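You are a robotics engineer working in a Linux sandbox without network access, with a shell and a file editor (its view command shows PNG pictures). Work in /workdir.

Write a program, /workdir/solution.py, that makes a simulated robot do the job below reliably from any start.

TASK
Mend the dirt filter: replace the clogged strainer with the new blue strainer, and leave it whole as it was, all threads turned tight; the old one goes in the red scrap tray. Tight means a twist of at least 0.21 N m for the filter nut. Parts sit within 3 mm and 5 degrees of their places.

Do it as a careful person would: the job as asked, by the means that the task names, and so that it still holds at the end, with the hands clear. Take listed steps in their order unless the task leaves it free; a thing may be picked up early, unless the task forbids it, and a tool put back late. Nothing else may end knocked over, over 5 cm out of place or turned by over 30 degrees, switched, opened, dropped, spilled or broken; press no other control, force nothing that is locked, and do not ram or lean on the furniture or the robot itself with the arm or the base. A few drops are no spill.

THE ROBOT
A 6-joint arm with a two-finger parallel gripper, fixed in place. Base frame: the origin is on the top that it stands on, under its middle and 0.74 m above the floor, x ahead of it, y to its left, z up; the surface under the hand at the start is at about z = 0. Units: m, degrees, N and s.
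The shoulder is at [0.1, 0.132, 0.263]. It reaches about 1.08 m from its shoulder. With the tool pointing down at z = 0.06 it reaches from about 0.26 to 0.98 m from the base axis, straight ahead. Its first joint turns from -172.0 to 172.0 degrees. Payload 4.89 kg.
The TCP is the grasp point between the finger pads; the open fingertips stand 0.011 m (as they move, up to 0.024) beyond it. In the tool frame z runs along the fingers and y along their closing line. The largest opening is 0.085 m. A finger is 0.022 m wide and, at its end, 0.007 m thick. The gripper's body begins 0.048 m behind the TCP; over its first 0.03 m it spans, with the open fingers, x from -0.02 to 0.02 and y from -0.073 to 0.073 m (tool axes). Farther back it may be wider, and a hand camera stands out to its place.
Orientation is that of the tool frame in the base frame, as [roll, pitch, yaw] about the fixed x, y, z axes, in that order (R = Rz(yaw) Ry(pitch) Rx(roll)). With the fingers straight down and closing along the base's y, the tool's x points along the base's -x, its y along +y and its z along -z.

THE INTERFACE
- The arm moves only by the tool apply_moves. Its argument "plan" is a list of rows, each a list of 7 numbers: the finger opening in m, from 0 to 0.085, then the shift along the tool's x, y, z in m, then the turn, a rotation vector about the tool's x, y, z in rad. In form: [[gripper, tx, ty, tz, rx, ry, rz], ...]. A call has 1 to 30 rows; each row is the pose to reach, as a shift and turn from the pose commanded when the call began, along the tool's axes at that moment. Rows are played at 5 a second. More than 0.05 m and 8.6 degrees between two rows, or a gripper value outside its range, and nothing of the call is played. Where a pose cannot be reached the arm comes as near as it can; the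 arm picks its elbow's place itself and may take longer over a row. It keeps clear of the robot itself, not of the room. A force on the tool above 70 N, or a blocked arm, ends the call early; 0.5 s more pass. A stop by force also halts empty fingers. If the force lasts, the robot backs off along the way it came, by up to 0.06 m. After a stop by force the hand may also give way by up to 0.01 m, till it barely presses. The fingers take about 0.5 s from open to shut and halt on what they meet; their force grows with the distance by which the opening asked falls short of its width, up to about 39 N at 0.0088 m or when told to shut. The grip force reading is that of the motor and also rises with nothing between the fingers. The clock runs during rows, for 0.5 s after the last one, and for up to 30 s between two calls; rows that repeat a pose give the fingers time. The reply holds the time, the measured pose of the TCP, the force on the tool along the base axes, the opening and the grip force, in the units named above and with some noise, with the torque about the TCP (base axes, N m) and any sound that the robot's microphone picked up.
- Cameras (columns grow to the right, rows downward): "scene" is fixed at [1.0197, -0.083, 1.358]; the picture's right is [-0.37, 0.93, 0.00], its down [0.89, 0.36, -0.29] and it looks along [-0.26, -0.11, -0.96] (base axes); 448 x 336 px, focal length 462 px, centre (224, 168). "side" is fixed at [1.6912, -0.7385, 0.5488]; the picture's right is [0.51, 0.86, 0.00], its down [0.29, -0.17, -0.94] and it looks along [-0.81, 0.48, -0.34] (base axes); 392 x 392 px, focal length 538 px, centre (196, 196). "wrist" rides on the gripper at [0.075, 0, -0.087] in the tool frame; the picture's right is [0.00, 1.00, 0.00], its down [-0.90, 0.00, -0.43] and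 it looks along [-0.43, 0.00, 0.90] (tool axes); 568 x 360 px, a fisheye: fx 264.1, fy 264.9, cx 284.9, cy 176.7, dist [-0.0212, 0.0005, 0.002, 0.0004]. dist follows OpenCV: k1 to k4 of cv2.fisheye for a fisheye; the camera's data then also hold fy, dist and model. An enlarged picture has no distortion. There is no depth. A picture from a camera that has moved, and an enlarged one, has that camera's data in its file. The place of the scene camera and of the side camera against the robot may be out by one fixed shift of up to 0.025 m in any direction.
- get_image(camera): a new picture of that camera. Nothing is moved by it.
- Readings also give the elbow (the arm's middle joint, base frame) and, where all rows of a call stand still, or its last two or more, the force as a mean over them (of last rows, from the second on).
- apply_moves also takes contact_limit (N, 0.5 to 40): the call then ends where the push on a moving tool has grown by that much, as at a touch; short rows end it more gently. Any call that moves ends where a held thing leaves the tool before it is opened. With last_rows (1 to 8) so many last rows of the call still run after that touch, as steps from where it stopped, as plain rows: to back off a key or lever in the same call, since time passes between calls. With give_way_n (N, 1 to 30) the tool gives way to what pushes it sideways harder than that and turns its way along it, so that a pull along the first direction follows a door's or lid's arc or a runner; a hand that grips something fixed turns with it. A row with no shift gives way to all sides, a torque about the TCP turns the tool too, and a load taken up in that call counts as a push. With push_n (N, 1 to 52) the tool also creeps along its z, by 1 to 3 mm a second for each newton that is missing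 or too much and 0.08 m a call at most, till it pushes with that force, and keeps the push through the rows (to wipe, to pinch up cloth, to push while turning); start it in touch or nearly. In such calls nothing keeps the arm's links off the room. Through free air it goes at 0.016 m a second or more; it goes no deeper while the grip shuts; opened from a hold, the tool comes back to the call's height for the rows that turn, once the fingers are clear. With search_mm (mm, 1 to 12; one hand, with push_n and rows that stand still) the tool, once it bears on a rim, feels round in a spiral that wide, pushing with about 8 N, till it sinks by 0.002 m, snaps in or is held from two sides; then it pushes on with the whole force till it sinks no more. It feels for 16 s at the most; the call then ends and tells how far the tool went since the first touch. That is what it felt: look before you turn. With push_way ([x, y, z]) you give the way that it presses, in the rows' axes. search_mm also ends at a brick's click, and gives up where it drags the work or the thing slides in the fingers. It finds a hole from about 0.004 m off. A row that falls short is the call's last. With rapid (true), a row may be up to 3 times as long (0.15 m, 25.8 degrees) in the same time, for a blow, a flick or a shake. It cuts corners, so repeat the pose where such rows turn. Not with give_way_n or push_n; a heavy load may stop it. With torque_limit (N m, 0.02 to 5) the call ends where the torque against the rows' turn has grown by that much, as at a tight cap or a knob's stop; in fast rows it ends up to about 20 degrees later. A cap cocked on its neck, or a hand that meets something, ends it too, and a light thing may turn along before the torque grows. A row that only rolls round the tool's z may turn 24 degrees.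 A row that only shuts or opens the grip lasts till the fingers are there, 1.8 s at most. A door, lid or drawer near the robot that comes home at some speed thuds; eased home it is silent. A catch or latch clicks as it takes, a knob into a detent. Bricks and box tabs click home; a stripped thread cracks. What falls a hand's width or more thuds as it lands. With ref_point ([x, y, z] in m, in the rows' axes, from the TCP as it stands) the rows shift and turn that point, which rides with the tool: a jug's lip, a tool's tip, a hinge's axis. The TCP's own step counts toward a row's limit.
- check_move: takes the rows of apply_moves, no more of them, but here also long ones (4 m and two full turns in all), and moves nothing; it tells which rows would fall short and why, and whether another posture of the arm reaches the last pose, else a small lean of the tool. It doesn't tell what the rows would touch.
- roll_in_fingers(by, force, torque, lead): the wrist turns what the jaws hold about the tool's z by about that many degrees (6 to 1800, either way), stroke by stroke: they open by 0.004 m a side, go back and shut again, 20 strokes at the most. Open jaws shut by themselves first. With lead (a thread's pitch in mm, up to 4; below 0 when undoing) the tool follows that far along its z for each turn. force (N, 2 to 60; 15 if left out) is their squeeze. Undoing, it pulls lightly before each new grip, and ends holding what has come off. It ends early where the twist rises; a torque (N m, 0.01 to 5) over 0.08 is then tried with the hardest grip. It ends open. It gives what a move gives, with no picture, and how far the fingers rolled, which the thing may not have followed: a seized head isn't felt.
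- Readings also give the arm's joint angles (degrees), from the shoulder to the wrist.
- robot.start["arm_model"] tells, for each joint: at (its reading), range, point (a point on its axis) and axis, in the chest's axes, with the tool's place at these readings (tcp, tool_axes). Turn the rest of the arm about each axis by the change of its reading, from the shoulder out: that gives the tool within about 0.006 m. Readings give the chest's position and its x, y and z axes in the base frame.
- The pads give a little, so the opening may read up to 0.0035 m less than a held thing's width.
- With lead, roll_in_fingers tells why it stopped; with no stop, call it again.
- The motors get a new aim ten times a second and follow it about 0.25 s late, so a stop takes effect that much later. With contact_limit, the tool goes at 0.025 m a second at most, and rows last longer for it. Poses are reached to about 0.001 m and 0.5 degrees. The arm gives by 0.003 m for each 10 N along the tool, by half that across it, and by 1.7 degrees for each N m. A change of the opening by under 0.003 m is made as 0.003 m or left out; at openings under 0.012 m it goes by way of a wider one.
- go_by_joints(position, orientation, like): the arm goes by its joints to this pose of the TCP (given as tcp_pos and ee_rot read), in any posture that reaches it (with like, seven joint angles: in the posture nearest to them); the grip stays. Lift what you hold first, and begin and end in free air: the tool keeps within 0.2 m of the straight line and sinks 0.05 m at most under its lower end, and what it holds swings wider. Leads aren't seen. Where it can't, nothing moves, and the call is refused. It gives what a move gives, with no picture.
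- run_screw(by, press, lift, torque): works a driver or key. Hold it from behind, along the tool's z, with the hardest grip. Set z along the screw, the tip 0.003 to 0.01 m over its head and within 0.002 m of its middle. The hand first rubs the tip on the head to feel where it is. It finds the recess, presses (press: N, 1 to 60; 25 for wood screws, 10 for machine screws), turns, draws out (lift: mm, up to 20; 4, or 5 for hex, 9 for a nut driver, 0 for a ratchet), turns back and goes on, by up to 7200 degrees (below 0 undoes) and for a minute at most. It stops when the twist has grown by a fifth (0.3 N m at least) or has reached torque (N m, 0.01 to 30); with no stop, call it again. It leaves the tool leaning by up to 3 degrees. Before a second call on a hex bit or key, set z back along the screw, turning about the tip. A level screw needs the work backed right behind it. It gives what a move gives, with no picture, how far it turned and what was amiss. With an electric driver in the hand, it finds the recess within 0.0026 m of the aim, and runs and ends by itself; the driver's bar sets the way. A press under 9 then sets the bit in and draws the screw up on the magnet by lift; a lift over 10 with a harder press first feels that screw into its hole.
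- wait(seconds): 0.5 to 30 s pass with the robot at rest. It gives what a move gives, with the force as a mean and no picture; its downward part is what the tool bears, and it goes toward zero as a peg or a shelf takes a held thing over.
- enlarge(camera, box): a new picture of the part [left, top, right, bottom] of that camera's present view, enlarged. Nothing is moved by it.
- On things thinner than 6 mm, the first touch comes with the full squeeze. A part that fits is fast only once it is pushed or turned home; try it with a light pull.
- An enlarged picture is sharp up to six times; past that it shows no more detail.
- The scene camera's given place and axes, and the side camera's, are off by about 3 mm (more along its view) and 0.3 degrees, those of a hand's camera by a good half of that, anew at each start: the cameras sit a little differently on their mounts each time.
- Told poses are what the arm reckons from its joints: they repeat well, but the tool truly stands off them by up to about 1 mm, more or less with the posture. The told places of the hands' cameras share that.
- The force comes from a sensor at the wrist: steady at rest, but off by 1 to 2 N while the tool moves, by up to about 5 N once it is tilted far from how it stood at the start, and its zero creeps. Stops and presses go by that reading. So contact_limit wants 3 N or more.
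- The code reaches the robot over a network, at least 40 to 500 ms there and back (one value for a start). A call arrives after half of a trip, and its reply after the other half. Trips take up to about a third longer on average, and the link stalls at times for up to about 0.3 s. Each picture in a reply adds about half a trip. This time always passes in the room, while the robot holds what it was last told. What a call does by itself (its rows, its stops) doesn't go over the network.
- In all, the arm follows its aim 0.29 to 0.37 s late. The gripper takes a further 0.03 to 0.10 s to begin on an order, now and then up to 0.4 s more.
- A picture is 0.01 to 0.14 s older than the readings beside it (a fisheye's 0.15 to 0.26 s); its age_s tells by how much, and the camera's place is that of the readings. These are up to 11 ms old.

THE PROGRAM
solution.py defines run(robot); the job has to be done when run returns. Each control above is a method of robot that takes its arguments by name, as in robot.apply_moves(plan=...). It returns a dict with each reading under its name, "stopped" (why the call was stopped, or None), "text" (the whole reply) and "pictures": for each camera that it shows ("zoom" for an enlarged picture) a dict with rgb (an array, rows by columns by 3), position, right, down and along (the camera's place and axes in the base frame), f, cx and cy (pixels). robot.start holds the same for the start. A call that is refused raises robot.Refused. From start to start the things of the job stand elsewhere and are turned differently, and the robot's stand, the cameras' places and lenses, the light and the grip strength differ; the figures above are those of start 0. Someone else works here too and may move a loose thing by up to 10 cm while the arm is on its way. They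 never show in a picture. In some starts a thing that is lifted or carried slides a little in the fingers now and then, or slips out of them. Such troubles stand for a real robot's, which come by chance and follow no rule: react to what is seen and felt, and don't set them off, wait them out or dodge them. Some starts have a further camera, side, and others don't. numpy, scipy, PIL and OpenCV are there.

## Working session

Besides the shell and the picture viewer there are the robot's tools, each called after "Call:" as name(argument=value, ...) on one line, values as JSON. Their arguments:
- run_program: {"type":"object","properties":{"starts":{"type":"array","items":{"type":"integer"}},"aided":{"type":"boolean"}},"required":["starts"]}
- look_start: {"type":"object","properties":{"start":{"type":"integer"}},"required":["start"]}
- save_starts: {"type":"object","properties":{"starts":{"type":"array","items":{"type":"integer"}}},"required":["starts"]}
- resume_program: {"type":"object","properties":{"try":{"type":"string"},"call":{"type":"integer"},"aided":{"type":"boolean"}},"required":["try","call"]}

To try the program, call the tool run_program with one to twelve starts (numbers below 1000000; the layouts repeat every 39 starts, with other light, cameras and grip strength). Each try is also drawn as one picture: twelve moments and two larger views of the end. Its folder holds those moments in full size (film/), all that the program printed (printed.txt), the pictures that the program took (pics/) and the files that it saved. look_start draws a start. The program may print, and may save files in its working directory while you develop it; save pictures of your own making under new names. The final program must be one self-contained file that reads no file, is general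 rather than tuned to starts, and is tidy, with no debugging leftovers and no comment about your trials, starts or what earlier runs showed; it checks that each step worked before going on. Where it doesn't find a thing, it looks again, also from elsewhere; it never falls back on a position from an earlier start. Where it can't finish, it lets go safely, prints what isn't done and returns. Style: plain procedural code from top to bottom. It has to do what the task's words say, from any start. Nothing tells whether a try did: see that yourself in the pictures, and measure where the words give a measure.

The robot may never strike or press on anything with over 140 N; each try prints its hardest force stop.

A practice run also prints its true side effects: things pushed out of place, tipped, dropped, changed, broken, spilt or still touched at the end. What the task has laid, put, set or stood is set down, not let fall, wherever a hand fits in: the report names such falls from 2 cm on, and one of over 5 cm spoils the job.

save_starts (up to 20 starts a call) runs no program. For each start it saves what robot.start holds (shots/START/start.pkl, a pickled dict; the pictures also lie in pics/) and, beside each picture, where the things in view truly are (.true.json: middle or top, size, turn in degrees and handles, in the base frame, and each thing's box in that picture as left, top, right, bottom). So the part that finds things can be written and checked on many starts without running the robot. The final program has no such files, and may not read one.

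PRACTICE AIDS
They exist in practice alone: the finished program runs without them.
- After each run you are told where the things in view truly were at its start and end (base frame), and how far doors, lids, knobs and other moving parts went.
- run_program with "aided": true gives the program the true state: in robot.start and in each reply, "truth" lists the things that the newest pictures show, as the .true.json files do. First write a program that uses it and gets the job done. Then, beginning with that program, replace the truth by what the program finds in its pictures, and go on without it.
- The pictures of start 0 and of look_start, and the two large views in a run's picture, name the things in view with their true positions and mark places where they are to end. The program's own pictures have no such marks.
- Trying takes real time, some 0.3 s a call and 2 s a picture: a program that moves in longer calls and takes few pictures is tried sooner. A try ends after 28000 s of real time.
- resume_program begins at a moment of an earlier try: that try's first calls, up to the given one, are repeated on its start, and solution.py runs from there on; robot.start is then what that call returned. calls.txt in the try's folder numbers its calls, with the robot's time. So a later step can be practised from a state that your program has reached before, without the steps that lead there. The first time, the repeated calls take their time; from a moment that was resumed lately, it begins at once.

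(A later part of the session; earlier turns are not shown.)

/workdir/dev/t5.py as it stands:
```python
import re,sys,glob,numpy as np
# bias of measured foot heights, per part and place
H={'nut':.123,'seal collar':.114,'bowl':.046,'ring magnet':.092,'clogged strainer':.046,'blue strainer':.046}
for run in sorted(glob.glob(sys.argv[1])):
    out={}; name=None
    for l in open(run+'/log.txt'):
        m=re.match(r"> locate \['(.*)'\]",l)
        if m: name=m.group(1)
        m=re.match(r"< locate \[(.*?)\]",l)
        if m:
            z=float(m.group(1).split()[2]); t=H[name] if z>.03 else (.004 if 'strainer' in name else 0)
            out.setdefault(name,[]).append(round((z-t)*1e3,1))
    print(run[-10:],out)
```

```bash
cd /workdir; cp solution.py dev/sol_012.py; grep -A26 "^> pick_up \['blue" runs/012_start4/log.txt | head -28 | cut -c1-330; echo; grep -B14 -A12 "^PRINT the seal collar slipped" runs/012_start10/log.txt | cut -c1-260;  echo; grep -B8 -A8 "^PRINT the clogged strainer slipped" runs/012_start7/log.txt | cut -c1-260
```

```text
> pick_up ['blue strainer']
> locate ['blue strainer']
> hint ['blue strainer']
  #144 get_image {'camera': 'scene'} 
< hint [-0.0035 -0.3516  0.045 ] 
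> hunt ['blue strainer']
  #145 t=203.6 n=7 p=[0.4937, -0.7101, 0.3612] r=[-180.0, 0.1, 115.8] j7=-3.7 F=[0.3, 0.1, 0.4] Tz=0.01 g=0.0591 ff=0.0 
  #146 t=207.1 n=16 p=[0.0775, -0.4111, 0.36] r=[179.8, -0.1, 93.9] j7=-20.5 F=[0.2, 0.4, 0.3] Tz=0.0 g=0.0851 ff=0.1 ["out of reach, approached as far as the arm can: row 14 (row 14: the arm would meet the robot's body; short by 0.024 m and 1.0 degrees)"]
  #147 get_image {'camera': 'wrist'} 
  #149 enlarge {'camera': 'wrist', 'box': [210, 39, 270, 99]} 
    ring (array([ 0.0096, -0.3543,  0.0497]), array([ 0., -0.]), 1.0)
< hunt [ 0.0096 -0.3543  0.0037] 
  #150 check would fall short: row 1 (row 1: the arm would meet the robot's body; short by 0.327 m and 22.0 degrees; no clear posture reaches the last pose from here; it does with the tool turned by [-13.0, 27.0, 0.0] degrees about the base axes)
  #151 check would fall short: row 1 (row 1: the arm would meet the robot's body; short by 0.324 m and 12.0 degrees; no clear posture reaches the last pose from here; it does with the tool turned by [0.0, 15.0, 3.0] degrees about the base axes)
  #152 check would fall short: row 1 (row 1: the arm would meet the robot's body; short by 0.311 m and 23.0 degrees; no clear posture reaches the last pose from here; it does with the tool turned by [0.0, 14.0, 6.0] degrees about the base axes)
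  #153 check would fall short: row 1 (row 1: the arm would meet the robot's body; short by 0.062 m and 7.0 degrees; no clear posture reaches the last pose from here; it does with the tool turned by [0.0, 12.0, 9.0] degrees about the base axes)
  #154 t=210.9 n=5 p=[0.0096, -0.355, 0.3608] r=[-179.5, -35.6, 91.4] j7=-18.4 F=[-0.1, 1.2, 0.9] Tz=0.01 g=0.0591 ff=0.1 
  #155 t=213.0 n=7 p=[0.0087, -0.3545, 0.1385] r=[-179.8, -35.9, 91.4] j7=-18.5 F=[0.0, 1.1, 0.7] Tz=0.01 g=0.0591 ff=0.0 ["out of reach, approached as far as the arm can: row 7 (row 7: the arm would meet the robot's body; short by 0.033 m and 0.0 degrees)"]
  #157 enlarge {'camera': 'wrist', 'box': [237, 187, 333, 283]} 
    ring (array([ 0.0099, -0.3545,  0.0485]), array([-0., -0.]), 0.94)
< locate [ 0.0099 -0.3545  0.0025] 
  #158 t=215.3 n=2 p=[0.0087, -0.3544, 0.1386] r=[-179.8, -35.8, 91.4] j7=-18.5 F=[-0.1, 0.7, 0.8] Tz=0.01 g=0.0591 ff=0.0 ["out of reach, approached as far as the arm can: row 1 (row 1: the arm would meet the robot's body; short by 0.03 m and 0.0 degrees)"]
  #159 t=216.2 n=18 p=[0.0087, -0.3544, 0.1386] r=[-179.8, -35.8, 91.4] j7=-18.5 F=[-0.2, 1.1, 0.8] Tz=0.0 g=0.0591 ff=0.0 ["out of reach, approached as far as the arm can: row 1 (row 1: the arm would meet the robot's body; short by 0.004 m and 0.0 degrees)"]
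  #160 t=217.3 n=1 p=[0.0087, -0.3544, 0.1386] r=[-179.8, -35.8, 91.4] j7=-18.5 F=[-0.26, 0.88, 0.76] Tz=-0.02 g=0.0305 ff=0.0 
  #161 t=218.4 n=1 p=[0.0087, -0.3544, 0.1386] r=[-179.8, -35.8, 91.4] j7=-18.5 F=[-0.29, 0.9, 0.8] Tz=0.02 g=0.0552 ff=0.2 
! pick_up: Mishap the fingers did not close on the blue strainer
PRINT the fingers did not close on the blue strainer; trying again
--

  #63 t=109.2 n=2 p=[0.6165, -0.0571, 0.2991] r=[179.8, 0.0, 174.6] j7=-14.4 F=[0.0, 0.2, 0.0] Tz=0.0 g=0.0488 ff=0.0 
  #64 t=110.8 n=4 p=[0.6168, -0.0566, 0.1751] r=[179.8, -0.1, 174.6] j7=-14.4 F=[0.4, -0.6, 0.2] Tz=0.0 g=0.0488 ff=0.0 
  #66 enlarge {'camera': 'wrist', 'box': [240, 139, 329, 228]} 
    ring (array([ 0.6169, -0.0565,  0.1228]), array([ 0., -0.]), 1.0)
< locate [ 0.6169 -0.0565  0.1138] 
  #67 t=113.1 n=1 p=[0.6164, -0.0568, 0.1529] r=[179.8, -0.1, 174.6] j7=-14.4 F=[0.0, 0.0, 0.3] Tz=0.0 g=0.0488 ff=0.2 
  #68 t=114.5 n=3 p=[0.6167, -0.0569, 0.1394] r=[179.8, 0.0, 174.6] j7=-14.4 F=[0.2, 0.0, 0.3] Tz=0.01 g=0.0488 ff=0.0 
  #69 t=116.4 n=1 p=[0.6166, -0.0568, 0.1393] r=[179.8, 0.0, 174.6] j7=-14.4 F=[0.18, 0.13, 0.18] Tz=0.0 g=0.0241 ff=19.4 
> put_aside ['seal collar']
> carry [array([0.7244, 0.0634, 0.    ])]
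  #70 t=117.6 n=2 p=[0.6167, -0.0569, 0.1695] r=[179.8, 0.0, 174.6] j7=-14.4 F=[0.1, 0.5, -0.7] Tz=-0.01 g=0.0241 ff=18.6 
  #71 t=119.5 n=6 p=[0.7096, 0.0472, 0.169] r=[-179.9, -0.2, 174.6] j7=-2.3 F=[-0.3, 0.0, -0.1] Tz=-0.01 g=0.0191 ff=0.0 ['heard: thud', 'stopped in row 6: the held thing left the tool; the commanded pose is now the measured one']
! carry: Mishap the seal collar slipped out of the fingers
! put_aside: Mishap the seal collar slipped out of the fingers
PRINT the seal collar slipped out of the fingers; trying again
> back_off []
  #72 t=120.7 n=2 p=[0.7093, 0.0469, 0.2096] r=[-179.9, -0.2, 174.6] j7=-2.3 F=[0.3, -0.3, -0.3] Tz=-0.01 g=0.0191 ff=0.1 
> pick_up ['seal collar']
> locate ['seal collar']
  #73 t=122.1 n=3 p=[0.7093, 0.0473, 0.1049] r=[-179.9, -0.2, 174.6] j7=-2.3 F=[0.5, 0.0, -0.2] Tz=0.0 g=0.0492 ff=0.2 
  #75 enlarge {'camera': 'wrist', 'box': [244, 117, 326, 199]} [('seal collar', [0.67, 0.003, 0.012], 90)]
    ring None
> hunt ['seal collar']
  #76 t=125.6 n=7 p=[0.7097, 0.0471, 0.3601] r=[-179.9, -0.1, 174.6] j7=-2.3 F=[0.4, -0.2, -0.6] Tz=-0.01 g=0.0492 ff=0.0 
  #77 t=126.8 n=2 p=[0.7095, 0.0471, 0.3601] r=[-180.0, -0.2, -176.1] j7=-11.6 F=[0.2, 0.4, -0.5] Tz=0.0 g=0.0851 ff=0.1 
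  #78 get_image {'camera': 'wrist'} 
  #80 enlarge {'camera': 'wrist', 'box': [228, 48, 288, 108]} 

  #130 t=187.1 n=2 p=[0.0011, 0.5438, 0.1208] r=[179.9, 0.3, -90.3] j7=-7.8 F=[0.4, -0.2, 0.3] Tz=0.0 g=0.0588 ff=0.1 
  #131 t=188.9 n=6 p=[0.0018, 0.5441, 0.0932] r=[179.9, 0.3, -90.3] j7=-7.9 F=[0.2, -0.4, 0.5] Tz=0.01 g=0.0588 ff=0.0 
  #132 t=190.1 n=1 p=[0.0019, 0.5441, 0.0932] r=[179.9, 0.3, -90.3] j7=-7.9 F=[0.24, -0.08, 0.67] Tz=0.01 g=0.0357 ff=23.1 
> put_in_scrap ['clogged strainer']
> carry [array([0.2743, 0.8597, 0.2   ])]
  #133 t=191.5 n=4 p=[0.0015, 0.5438, 0.1902] r=[-179.9, 0.1, -90.3] j7=-7.7 F=[-0.2, 0.0, -1.0] Tz=-0.02 g=0.0301 ff=0.0 ['stopped in row 4: the held thing left the tool; the commanded pose is now the measured one']
! carry: Mishap the clogged strainer slipped out of the fingers
! put_in_scrap: Mishap the clogged strainer slipped out of the fingers
PRINT the clogged strainer slipped out of the fingers; trying again
> back_off []
  #134 t=192.4 n=1 p=[0.0018, 0.5437, 0.2101] r=[-179.9, 0.1, -90.3] j7=-7.7 F=[0.6, 0.1, -0.3] Tz=-0.02 g=0.0301 ff=0.0 
> pick_up ['clogged strainer']
> locate ['clogged strainer']
  #135 t=193.9 n=1 p=[0.0015, 0.5434, 0.175] r=[-179.9, 0.1, -90.3] j7=-7.7 F=[0.1, 0.1, 0.2] Tz=0.01 g=0.0588 ff=0.0 
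  #137 enlarge {'camera': 'wrist', 'box': [238, 120, 330, 212]} 
    ring (array([0.0022, 0.5441, 0.0911]), array([-0.,  0.]), 0.95)
< locate [0.0022 0.5441 0.0451] 
```

```bash
cd /workdir && grep -B26 -A3 "^PRINT the blue strainer did not" runs/012_start12/log.txt | cut -c1-250; echo; grep -B14 -A22 "^PRINT the fingers did not" runs/012_start12/log.txt | cut -c1-250; cd dev; python3 t5.py '../runs/012*'
```

```text
< locate [ 0.0666 -0.327   0.0031] 
  #157 t=221.6 n=1 p=[0.0657, -0.3263, 0.0794] r=[-180.0, -36.1, 101.8] j7=-20.0 F=[0.0, 0.9, 0.0] Tz=0.07 g=0.059 ff=0.1 
  #158 t=223.5 n=6 p=[0.066, -0.3261, 0.0514] r=[-180.0, -36.1, 101.8] j7=-19.9 F=[0.1, 0.4, -0.2] Tz=0.05 g=0.059 ff=0.2 
  #159 t=224.7 n=1 p=[0.0659, -0.3262, 0.0515] r=[-179.9, -36.0, 101.3] j7=-19.6 F=[-0.26, 0.49, -0.01] Tz=0.04 g=0.0353 ff=23.3 
> put_on_stud ['blue strainer']
> present_to_stud ['blue strainer']
> carry [array([ 0.2667, -0.4644])]
  #160 t=226.7 n=6 p=[0.0663, -0.3264, 0.1918] r=[-180.0, -36.0, 101.3] j7=-19.6 F=[0.3, 0.0, -0.5] Tz=0.05 g=0.0353 ff=22.9 
  #161 t=229.2 n=9 p=[0.267, -0.4642, 0.1909] r=[-179.7, -36.2, 101.3] j7=-1.5 F=[-0.1, 0.0, -0.5] Tz=0.02 g=0.0353 ff=23.5 
> check_grasp []
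  #163 enlarge {'camera': 'wrist', 'box': [211, 170, 355, 314]} [('blue strainer', [0.267, -0.465, 0.167], 0)]
    ring (array([ 0.2667, -0.4654,  0.1872]), array([-7.9, -1.1]), 0.76)
< check_grasp False {'top': array([-0.0033, -0.0005,  0.0024]), 'axis': array([ 0.5905, -0.1431, -0.7942])}
> carry [array([ 0.0666, -0.327 ,  0.    ])]
  #164 t=231.7 n=1 p=[0.267, -0.4646, 0.1939] r=[-179.7, -36.1, 101.3] j7=-1.5 F=[-0.1, 0.8, -0.3] Tz=0.04 g=0.0353 ff=23.4 
  #165 t=234.3 n=9 p=[0.0676, -0.3253, 0.1929] r=[-169.8, -36.2, 98.3] j7=-14.0 F=[0.5, 0.0, -0.7] Tz=0.07 g=0.0353 ff=22.9 
> set_down [array([ 0.0666, -0.327 ,  0.    ])]
> check_grasp []
  #167 enlarge {'camera': 'wrist', 'box': [215, 174, 353, 312]} [('blue strainer', [0.065, -0.327, 0.169], 8)]
    ring (array([ 0.0676, -0.3262,  0.1917]), array([ 8.6, -1.1]), 0.9)
< check_grasp False {'top': array([-0.0014, -0.0002,  0.0006]), 'axis': array([ 0.5503, -0.0025, -0.8349])}
  #168 t=237.4 n=5 p=[0.0661, -0.3261, 0.0576] r=[-179.8, -33.6, 104.1] j7=-22.3 F=[0.2, 0.4, -0.4] Tz=0.06 g=0.0353 ff=22.9 
  #169 t=238.8 n=5 p=[0.0661, -0.3258, 0.0516] r=[-179.7, -33.6, 104.1] j7=-22.2 F=[-0.1, 0.2, -0.4] Tz=0.03 g=0.0353 ff=23.0 ["stopped in row 4: the force on the tool changed by as much as was asked; the commanded pose now lies on the row's line, as
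  #170 t=239.9 n=1 p=[0.0661, -0.3257, 0.0516] r=[-179.7, -33.6, 104.1] j7=-22.2 F=[-0.09, 0.26, -0.21] Tz=0.03 g=0.0511 ff=0.0 
! present_to_stud: Mishap the blue strainer did not lie squarely in the fingers
! put_on_stud: Mishap the blue strainer did not lie squarely in the fingers
PRINT the blue strainer did not lie squarely in the fingers; trying again
> back_off []
  #171 t=241.9 n=6 p=[0.0664, -0.3259, 0.2104] r=[-179.7, -33.4, 104.1] j7=-22.3 F=[0.3, 0.0, -0.5] Tz=0.05 g=0.0511 ff=0.0 
> pick_up ['blue strainer']

< is_seated True 
> pick_up ['ring magnet']
> locate ['ring magnet']
  #191 t=267.0 n=1 p=[0.2661, -0.4646, 0.1898] r=[-179.8, 0.1, 101.5] j7=-2.8 F=[0.5, -0.4, -0.1] Tz=-0.01 g=0.0554 ff=0.1 
  #192 t=268.9 n=6 p=[0.4975, -0.424, 0.1893] r=[-179.7, -0.2, 120.1] j7=3.2 F=[-0.1, -0.6, -0.4] Tz=0.02 g=0.0598 ff=0.0 
  #193 t=270.3 n=3 p=[0.498, -0.4244, 0.1053] r=[-180.0, 0.0, 120.0] j7=3.2 F=[0.1, -0.6, 0.3] Tz=0.01 g=0.0598 ff=0.1 
  #195 enlarge {'camera': 'wrist', 'box': [239, 115, 325, 201]} 
    ring (array([ 0.4977, -0.4246,  0.0111]), array([ 0., -0.]), 1.0)
< locate [ 0.4977 -0.4246 -0.0009] 
  #196 t=272.8 n=2 p=[0.4979, -0.4244, 0.0413] r=[-180.0, 0.0, 120.0] j7=3.2 F=[0.3, -0.2, 0.7] Tz=0.01 g=0.0598 ff=0.1 
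  #197 t=274.4 n=4 p=[0.498, -0.4245, 0.0258] r=[-180.0, 0.0, 120.0] j7=3.2 F=[0.5, -0.4, 0.4] Tz=0.02 g=0.0598 ff=0.1 
  #198 t=275.5 n=1 p=[0.498, -0.4245, 0.0257] r=[-180.0, 0.0, 120.0] j7=3.2 F=[0.46, -0.32, 0.5] Tz=0.01 g=0.0288 ff=0.1 
  #199 t=276.7 n=1 p=[0.498, -0.4245, 0.0257] r=[-180.0, 0.0, 120.0] j7=3.2 F=[0.47, -0.32, 0.5] Tz=0.01 g=0.0554 ff=0.0 
! pick_up: Mishap the fingers did not close on the ring magnet
PRINT the fingers did not close on the ring magnet; trying again
> back_off []
  #200 t=278.9 n=7 p=[0.4973, -0.4248, 0.2096] r=[-180.0, 0.1, 120.0] j7=3.1 F=[0.7, -0.5, -0.7] Tz=-0.03 g=0.0554 ff=0.1 
> pick_up ['ring magnet']
> locate ['ring magnet']
  #201 t=280.2 n=3 p=[0.4974, -0.425, 0.1049] r=[-180.0, 0.0, 120.0] j7=3.1 F=[0.7, -0.4, 0.5] Tz=0.02 g=0.0598 ff=0.1 
  #203 enlarge {'camera': 'wrist', 'box': [240, 115, 326, 201]} [('ring magnet', [0.562, -0.382, 0.006], 0)]
    ring None
> hunt ['ring magnet']
  #204 t=283.7 n=7 p=[0.4973, -0.4244, 0.3598] r=[-180.0, 0.1, 120.0] j7=3.1 F=[0.7, -0.3, -0.7] Tz=0.0 g=0.0598 ff=0.1 
  #205 t=285.1 n=3 p=[0.4974, -0.4245, 0.3597] r=[179.9, 0.0, 139.8] j7=-16.7 F=[0.4, -0.7, -0.1] Tz=0.0 g=0.0853 ff=0.0 
  #206 get_image {'camera': 'wrist'} 
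  #208 enlarge {'camera': 'wrist', 'box': [296, 85, 356, 145]} 
    ring (array([ 0.5624, -0.3823,  0.0102]), array([ 0., -0.]), 1.0)
< hunt [ 0.5624 -0.3823 -0.0018] 
  #209 t=288.2 n=3 p=[0.5617, -0.3823, 0.3597] r=[-180.0, -0.1, 119.9] j7=10.5 F=[0.3, -1.0, -0.2] Tz=0.01 g=0.059 ff=0.1 
  #210 t=290.4 n=7 p=[0.562, -0.383, 0.1047] r=[179.9, -0.2, 119.9] j7=10.5 F=[0.3, -0.3, 0.4] Tz=0.02 g=0.059 ff=0.0 
  #212 enlarge {'camera': 'wrist', 'box': [240, 115, 326, 201]} 
    ring (array([ 0.562 , -0.3826,  0.0109]), array([ 0., -0.]), 1.0)
< locate [ 0.562  -0.3826 -0.0011] 
  #213 t=292.9 n=2 p=[0.5623, -0.3832, 0.0405] r=[179.9, -0.1, 119.9] j7=10.5 F=[0.6, -0.7, 0.8] Tz=0.02 g=0.059 ff=0.1 
  #214 t=294.4 n=4 p=[0.5622, -0.3829, 0.0258] r=[179.9, -0.1, 119.9] j7=10.5 F=[0.2, -0.8, 0.7] Tz=0.01 g=0.059 ff=0.1 
  #215 t=296.3 n=1 p=[0.5622, -0.3829, 0.0259] r=[179.9, -0.1, 119.9] j7=10.5 F=[0.06, -0.49, 0.7] Tz=0.02 g=0.0353 ff=40.0 
012_start1 {'nut': [-1.1, -1.3], 'seal collar': [-0.4, -0.5, -0.8], 'bowl': [-0.5, -0.6, -0.6], 'ring magnet': [-0.4, -0.7, -0.5], 'clogged strainer': [-0.7, -0.8], 'blue strainer': [-0.9]}
12_start10 {'nut': [-2.0], 'seal collar': [-0.2]}
12_start11 {'nut': [-0.8, -0.6], 'seal collar': [-0.9, -1.0, -1.3], 'bowl': [-0.7, -0.8, -1.0], 'ring magnet': [-1.1, -1.4, -1.2], 'clogged strainer': [-0.7, -0.9], 'blue strainer': [-1.1]}
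12_start12 {'nut': [-1.6, -1.6], 'seal collar': [-0.6, -1.2, -1.4], 'bowl': [-0.7, -1.1, -0.8], 'ring magnet': [-1.1, -0.8, -0.9, -1.1], 'clogged strainer': [-1.0, -1.1], 'blue strainer': [-0.9, -1.3]}
12_start13 {'nut': [-2.2, -2.3], 'seal collar': [-0.4, -0.6, -0.7], 'bowl': [-0.5, -0.6, -0.6], 'ring magnet': [-0.8, -0.9, -0.7], 'clogged strainer': [-1.2, -1.0], 'blue strainer': [-1.3]}
012_start3 {'nut': [-1.4, -1.5], 'seal collar': [-0.1, -0.7, -0.7], 'bowl': [-0.3, -0.6, -0.5], 'ring magnet': [-0.1, -0.5, -0.6], 'clogged strainer': [-0.3, -0.5], 'blue strainer': [-0.5]}
012_start4 {'nut': [-0.3], 'seal collar': [-0.5, -0.7], 'bowl': [-0.9, -0.9], 'ring magnet': [-1.1, -0.7], 'clogged strainer': [-0.4, -1.0], 'blue strainer': [-1.5, -1.6, -1.3, -1.5, -0.8, -1.5, -1.0, -1.3]}
012_start5 {'nut': [-1.7, -1.8], 'seal collar': [-0.5, -1.3, -0.8], 'bowl': [-0.6, -0.9, -0.9], 'ring magnet': [-0.5, -0.8, -0.9], 'clogged strainer': [-0.8, -1.1], 'blue strainer': [-0.9]}
012_start6 {'nut': [-0.2, -0.4], 'seal collar': [-0.7, -0.7, -1.1], 'bowl': [-0.9, -0.8, -0.8], 'ring magnet': [-1.0, -0.8, -1.2], 'clogged strainer': [-0.6, -1.0], 'blue strainer': [-0.7]}
012_start7 {'nut': [-1.8, -1.9], 'seal collar': [-0.7, -1.3, -1.1], 'bowl': [-1.0, -1.1, -1.1], 'ring magnet': [-1.2, -0.9, -1.3], 'clogged strainer': [-0.6, -0.9, -0.9], 'blue strainer': [-1.3]}
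012_start8 {'nut': [-1.2, -1.2], 'seal collar': [-1.2, -1.3, -1.5], 'bowl': [-0.8, -1.3, -1.0], 'ring magnet': [-1.3, -1.4, -1.0], 'clogged strainer': [-0.7, -1.4], 'blue strainer': [-0.8]}
012_start9 {'nut': [-1.6, -1.5], 'seal collar': [-0.8, -1.0, -1.2], 'bowl': [-0.9, -1.1, -0.8], 'ring magnet': [-0.6, -1.0, -0.9], 'clogged strainer': [-0.7, -1.1], 'blue strainer': [-1.2]}
```

```bash
cd /workdir && cat dev/build.sh && cat dev/p1_model.py dev/p2_vision.py
```

```text
#!/bin/bash
cd /workdir/dev
cat p1_model.py p2_vision.py p3_motion.py p4_find.py p5_job.py > ../solution.py
if [ "$1" = dev ]; then
  echo "_TRACED = 'find_filter calibrate free_spot find_scrap_tray is_seated locate hunt hint check_grasp pick_up carry set_down put_aside put_in_scrap present_to_stud put_on_stud undo_nut start_nut tighten_nut turn_tight twist back_off give_up stand_up find_lying choose_yaw'.split()" >> ../solution.py
  cat wrap.py >> ../solution.py
  [ -n "$2" ] && cat $2 >> ../solution.py
fi
python3 -m py_compile ../solution.py && wc -l ../solution.py; rm -rf ../__pycache__
"""Replace the clogged strainer of the dirt filter and put the filter together again.

From the bottom up, the stud of the filter head carries the strainer, the ring magnet, the
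bowl, the seal collar and the nut. The parts come off one by one and wait on the mat, the
clogged strainer goes in the scrap tray, and the stack is rebuilt on the blue strainer.
Lengths are in m and heights count from the bench top.
"""
from types import SimpleNamespace

import cv2
import numpy as np
from scipy.ndimage import gaussian_filter1d, map_coordinates
from scipy.optimize import least_squares
from scipy.spatial.transform import Rotation

UP = np.array([0.0, 0.0, 1.0])
STUD_TOP = 0.132
PITCH = 0.00125
TIGHT = 0.36            # N m, well over the 0.21 asked for
STROKE_END = 160.0      # degrees of the last joint, either way
SEARCH_Z = 0.36         # the hand passes over the leaflet
TRAVEL_Z = 0.19         # the empty hand passes over the filter

# hole, rim: radii of the top face, whose rim is bevelled. skirt: depth of the lower outline.
# seat: height of the foot in the filter. meets: height of the foot where the close fit begins.
# hold: height of the TCP over the foot in a grip. squeeze: how far the jaws aim under the width.
PARTS = {
    "nut": SimpleNamespace(
        hole=0.00423, rim=0.01536, bevel=0.001, skirt=None, height=0.016, width=0.031,
        seat=0.123, meets=STUD_TOP, hold=0.0255, squeeze=0.0065, colour="brass"),
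    "seal collar": SimpleNamespace(
        hole=0.00454, rim=0.01246, bevel=0.0006, skirt=0.0084, height=0.009, width=0.025,
        seat=0.114, meets=STUD_TOP, hold=0.0255, squeeze=0.0065, colour="green"),
    "bowl": SimpleNamespace(
        hole=0.00454, rim=0.0261, bevel=0.00257, skirt=None, height=0.068, width=0.0545,
        seat=0.046, meets=0.068, hold=0.062, squeeze=0.0065, colour="black"),
    "ring magnet": SimpleNamespace(
        hole=0.00454, rim=0.01795, bevel=0.0006, skirt=0.0114, height=0.012, width=0.035,
        seat=0.092, meets=STUD_TOP, hold=0.0265, squeeze=0.0065, colour="red"),
    "clogged strainer": SimpleNamespace(
        hole=0.01245, rim=0.01786, bevel=0.0006, skirt=None, height=0.046, width=0.035,
        seat=0.046, meets=0.053, hold=0.048, squeeze=0.005, colour="brown"),
    "blue strainer": SimpleNamespace(
        hole=0.01245, rim=0.01786, bevel=0.0006, skirt=None, height=0.046, width=0.035,
        seat=0.046, meets=0.053, hold=0.048, squeeze=0.005, colour="blue"),
}

# Hue (degrees), saturation and value, each from .. to.
COLOURS = {
    "mat": ((208, 240), (0.27, 0.66), (0.15, 1.0)),
    "brass": ((30, 80), (0.10, 0.90), (0.36, 1.0)),
    "yellow": ((35, 70), (0.45, 1.0), (0.35, 1.0)),
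    "green": ((105, 170), (0.33, 1.0), (0.10, 1.0)),
    "black": ((0, 360), (0.0, 0.42), (0.0, 0.58)),
    "red": ((345, 374), (0.45, 1.0), (0.18, 1.0)),
    "brown": ((12, 50), (0.25, 0.80), (0.12, 0.72)),
    "blue": ((205, 240), (0.27, 1.0), (0.15, 1.0)),
    "white": ((0, 360), (0.0, 0.20), (0.62, 1.0)),
}


class Mishap(Exception):
    """A step did not work and may be tried again."""


class Unfinished(Exception):
    """The job cannot be finished."""


# ---------------------------------------------------------------- pictures

def point(xy, z):
    return np.array([xy[0], xy[1], z], float)


def distance(a, b):
    """Level distance between two places."""
    return float(np.hypot(a[0] - b[0], a[1] - b[1]))


def heading(angle):
    return np.array([np.cos(angle), np.sin(angle)])


def camera_axes(cam):
    return np.column_stack([cam["right"], cam["down"], cam["along"]])


def remounted(cam, mount):
    """The camera, shifted (m) and turned (rad) along its own axes by the six numbers of mount."""
    axes = camera_axes(cam)
    right, down, along = (axes @ Rotation.from_rotvec(mount[3:]).as_matrix()).T
    return dict(cam, position=cam["position"] + axes @ mount[:3], right=right, down=down, along=along)


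def project(cam, points):
    """Pixel columns and rows of points of the base frame."""
    x, y, z = np.moveaxis((points - cam["position"]) @ camera_axes(cam), -1, 0)
    if cam.get("model") == "fisheye":
        off_axis = np.maximum(np.hypot(x, y), 1e-9)
        angle = np.arctan2(off_axis, z)
        scale = angle * np.polyval([*cam["dist"][::-1], 1.0], angle ** 2) / off_axis
    else:
        scale = 1.0 / np.maximum(z, 1e-6)
    return cam["cx"] + cam["f"] * x * scale, cam["cy"] + cam.get("fy", cam["f"]) * y * scale


def top_view(cam, middle, half, cell):
    """The picture laid out on the level plane through middle: colours, and each cell's place."""
    steps = np.arange(-round(half / cell), round(half / cell) + 1) * cell
    x, y = np.meshgrid(middle[0] + steps, middle[1] + steps)
    places = np.dstack([x, y, np.full_like(x, middle[2])])
    u, v = project(cam, places)
    return cv2.remap(cam["rgb"], u.astype(np.float32), v.astype(np.float32), cv2.INTER_LINEAR), places


def coloured(rgb, colour):
    hue, saturation, value = cv2.split(cv2.cvtColor(rgb.astype(np.float32) / 255, cv2.COLOR_RGB2HSV))
    (h0, h1), (s0, s1), (v0, v1) = COLOURS[colour]
    return (((hue - h0) % 360 <= h1 - h0) & (saturation >= s0) & (saturation <= s1)
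            & (value > v0) & (value <= v1))


def blobs(mask):
    """The connected patches of a mask, the largest first."""
    _, labels, stats, _ = cv2.connectedComponentsWithStats(mask.astype(np.uint8))
    return [labels == i + 1 for i in np.argsort(-stats[1:, cv2.CC_STAT_AREA])[:40]]


def hull(mask):
    corners = cv2.convexHull(cv2.findNonZero(mask.astype(np.uint8)))
    return cv2.fillConvexPoly(np.zeros(mask.shape, np.uint8), corners, 1) > 0


def depth_inside(mask, cell):
    """How far each cell lies inside the mask."""
    padded = np.pad(mask, 1).astype(np.uint8)
    return cv2.distanceTransform(padded, cv2.DIST_L2, 5)[1:-1, 1:-1] * cell


def ring_candidates(part, cam, around, spread, count):
    """Likely middles of an upright part's top face, within spread of around and at its height."""
    drop = cam["position"][2] - around[2]
    cell = max(0.0003, 0.7 * drop / cam["f"], spread / 200)
    margin = int((part.rim + 0.003) / cell) + 2
    rgb, places = top_view(cam, around, spread + margin * cell, cell)
    shade = cv2.GaussianBlur(np.log(rgb.astype(np.float32) + 20), (0, 0), 1.0)
    dx, dy = cv2.Sobel(shade, -1, 1, 0) / 8, cv2.Sobel(shade, -1, 0, 1) / 8
    size = len(rgb) - 2 * margin
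    inner = np.s_[margin:-margin, margin:-margin]
    shrink = drop / (drop + part.bevel)
    rim_shift = (cam["position"] - around)[:2] * (1 - shrink)
    score = np.zeros((size, size), np.float32)
    for angle in np.arange(20) * np.pi / 20:
        way = heading(angle)
        edge = np.minimum(np.linalg.norm(dx * way[0] + dy * way[1], axis=2), 0.08)
        for offset in (part.hole * way, -part.hole * way,
                       rim_shift + part.rim * shrink * way, rim_shift - part.rim * shrink * way):
            column, row = margin + np.rint(offset / cell).astype(int)
            score += edge[row:row + size, column:column + size]
    radius = np.hypot(*np.meshgrid(*[np.arange(-margin, margin + 1) * cell] * 2))
    face = ((radius > part.hole + 0.001) & (radius < part.rim - 0.001)).astype(np.float32)
    share = cv2.filter2D(coloured(rgb, part.colour).astype(np.float32), -1, face / face.sum())[inner]
    score *= share * (share > 0.35)
    found = []
    while len(found) < count and score.max() > 0:
        best = places[inner][np.unravel_index(score.argmax(), score.shape)]
        found.append(best)
        score[np.linalg.norm(places[inner] - best, axis=2) < part.rim] = 0
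    return found


def ring_outline(part, cam, top, axis, on_stud):
    """Samples of a part's visible circles: radius, depth under the top, outward way and kind."""
    away = top - cam["position"]
    away -= axis * (away @ axis)
    away /= np.linalg.norm(away)
    angle = np.linspace(-np.pi, np.pi, 72, endpoint=False)
    ways = np.outer(np.cos(angle), away) + np.outer(np.sin(angle), np.cross(axis, away))
    circles = [(part.hole, 0.0, np.abs(angle) <= np.pi, True),
               (part.rim, part.bevel, np.abs(angle) <= (np.pi if part.colour == "black" else 1.5), False)]
    if part.skirt:
        circles.append((part.rim, part.skirt, np.abs(angle) > 2.1, False))
    samples = [(radius, depth, ways[i], is_hole) for radius, depth, seen, is_hole in circles
               for i in np.flatnonzero(seen)
               if not (on_stud and np.cos(angle[i]) > -0.3 and abs(np.sin(angle[i])) * radius < 0.0052)]
    return [np.array(column) for column in zip(*samples)]


def fit_ring(part, cam, top, on_stud=False, may_lean=False):
    """Fit a part's circles to the picture's edges, starting upright with the top face at top.

    Gives the top's middle, the part's axis and the share of the outline that was found.
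    """
    shade = np.log(cam["rgb"].astype(np.float32) + 20)
    eye = cam["position"]
    start = np.array([*top * 1000, 0.0, 0.0])
    slack = np.array([50, 50, 8] + [12 if may_lean else 0.05] * 2)
    rough = 2.5 if part.colour == "brass" else 1.0

    def pose(q):
        return q[:3] / 1000, Rotation.from_rotvec(np.radians([q[3], q[4], 0])).apply(UP)

    q = start
    for window in (0.002, 0.0012, 0.0008, 0.0006):
        top, axis = pose(q)
        radius, depth, ways, is_hole = ring_outline(part, cam, top, axis, on_stud)
        offsets = np.arange(-1, 1.001, 0.00004 / window) * window
        widths = np.where(is_hole, 1.0, min(rough, 0.002 / window))
        spokes = (top - depth[:, None, None] * axis
                  + (radius[:, None] + np.outer(widths, offsets))[..., None] * ways[:, None])
        u, v = project(cam, spokes)
        profile = np.dstack([map_coordinates(shade[..., k], [v, u], order=1, mode="nearest") for k in range(3)])
        slope = gaussian_filter1d(profile, 3, axis=1, order=1, mode="nearest")
        if part.colour != "black":
            slope[~is_hole] -= 0.8 * slope[~is_hole].mean(axis=2, keepdims=True)
        strength = np.linalg.norm(slope, axis=2) * (0.7 + 0.3 * np.cos(offsets / window * np.pi / 2))
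        peak = strength.argmax(axis=1)
        rows = np.arange(len(peak))
        clear = (strength[rows, peak] > 0.008) & (peak > 2) & (peak < len(offsets) - 3)
        rays = spokes[rows, peak] - eye
        tolerance = np.where(is_hole, 0.00012, 0.00012 * rough)

        def misses(q):
            top, axis = pose(q)
            middles = top - depth[:, None] * axis
            hits = eye + rays * (((middles - eye) @ axis) / (rays @ axis))[:, None]
            return (np.linalg.norm(hits - middles, axis=1) - radius) / tolerance

        q = least_squares(lambda q: np.concatenate([misses(q)[clear], (q - start) / slack]), q,
                          loss="cauchy", f_scale=window / 0.0006, max_nfev=20).x
    found = clear & (np.abs(misses(q)) < 2)
    shares = [found[~is_hole].mean()] + ([found[is_hole].mean()] if is_hole.sum() > 30 else [])
    top, axis = pose(q)
    return SimpleNamespace(top=top, axis=axis, quality=float(np.mean(shares)))


def measure_ring(part, cam, around, spread, rises=(0.0,), on_stud=False, may_lean=False):
    """The part's top face near around, tried at several heights along the line of sight; or None."""
    sight = around - cam["position"]
    fits = []
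    for rise in rises:
        for top in ring_candidates(part, cam, around + sight * rise / sight[2], spread, 1):
            fits.append(fit_ring(part, cam, top, on_stud, may_lean))
        if fits and fits[-1].quality > 0.85:
            break
    best = max(fits, key=lambda fit: fit.quality, default=None)
    return best if best and best.quality > 0.6 else None
```

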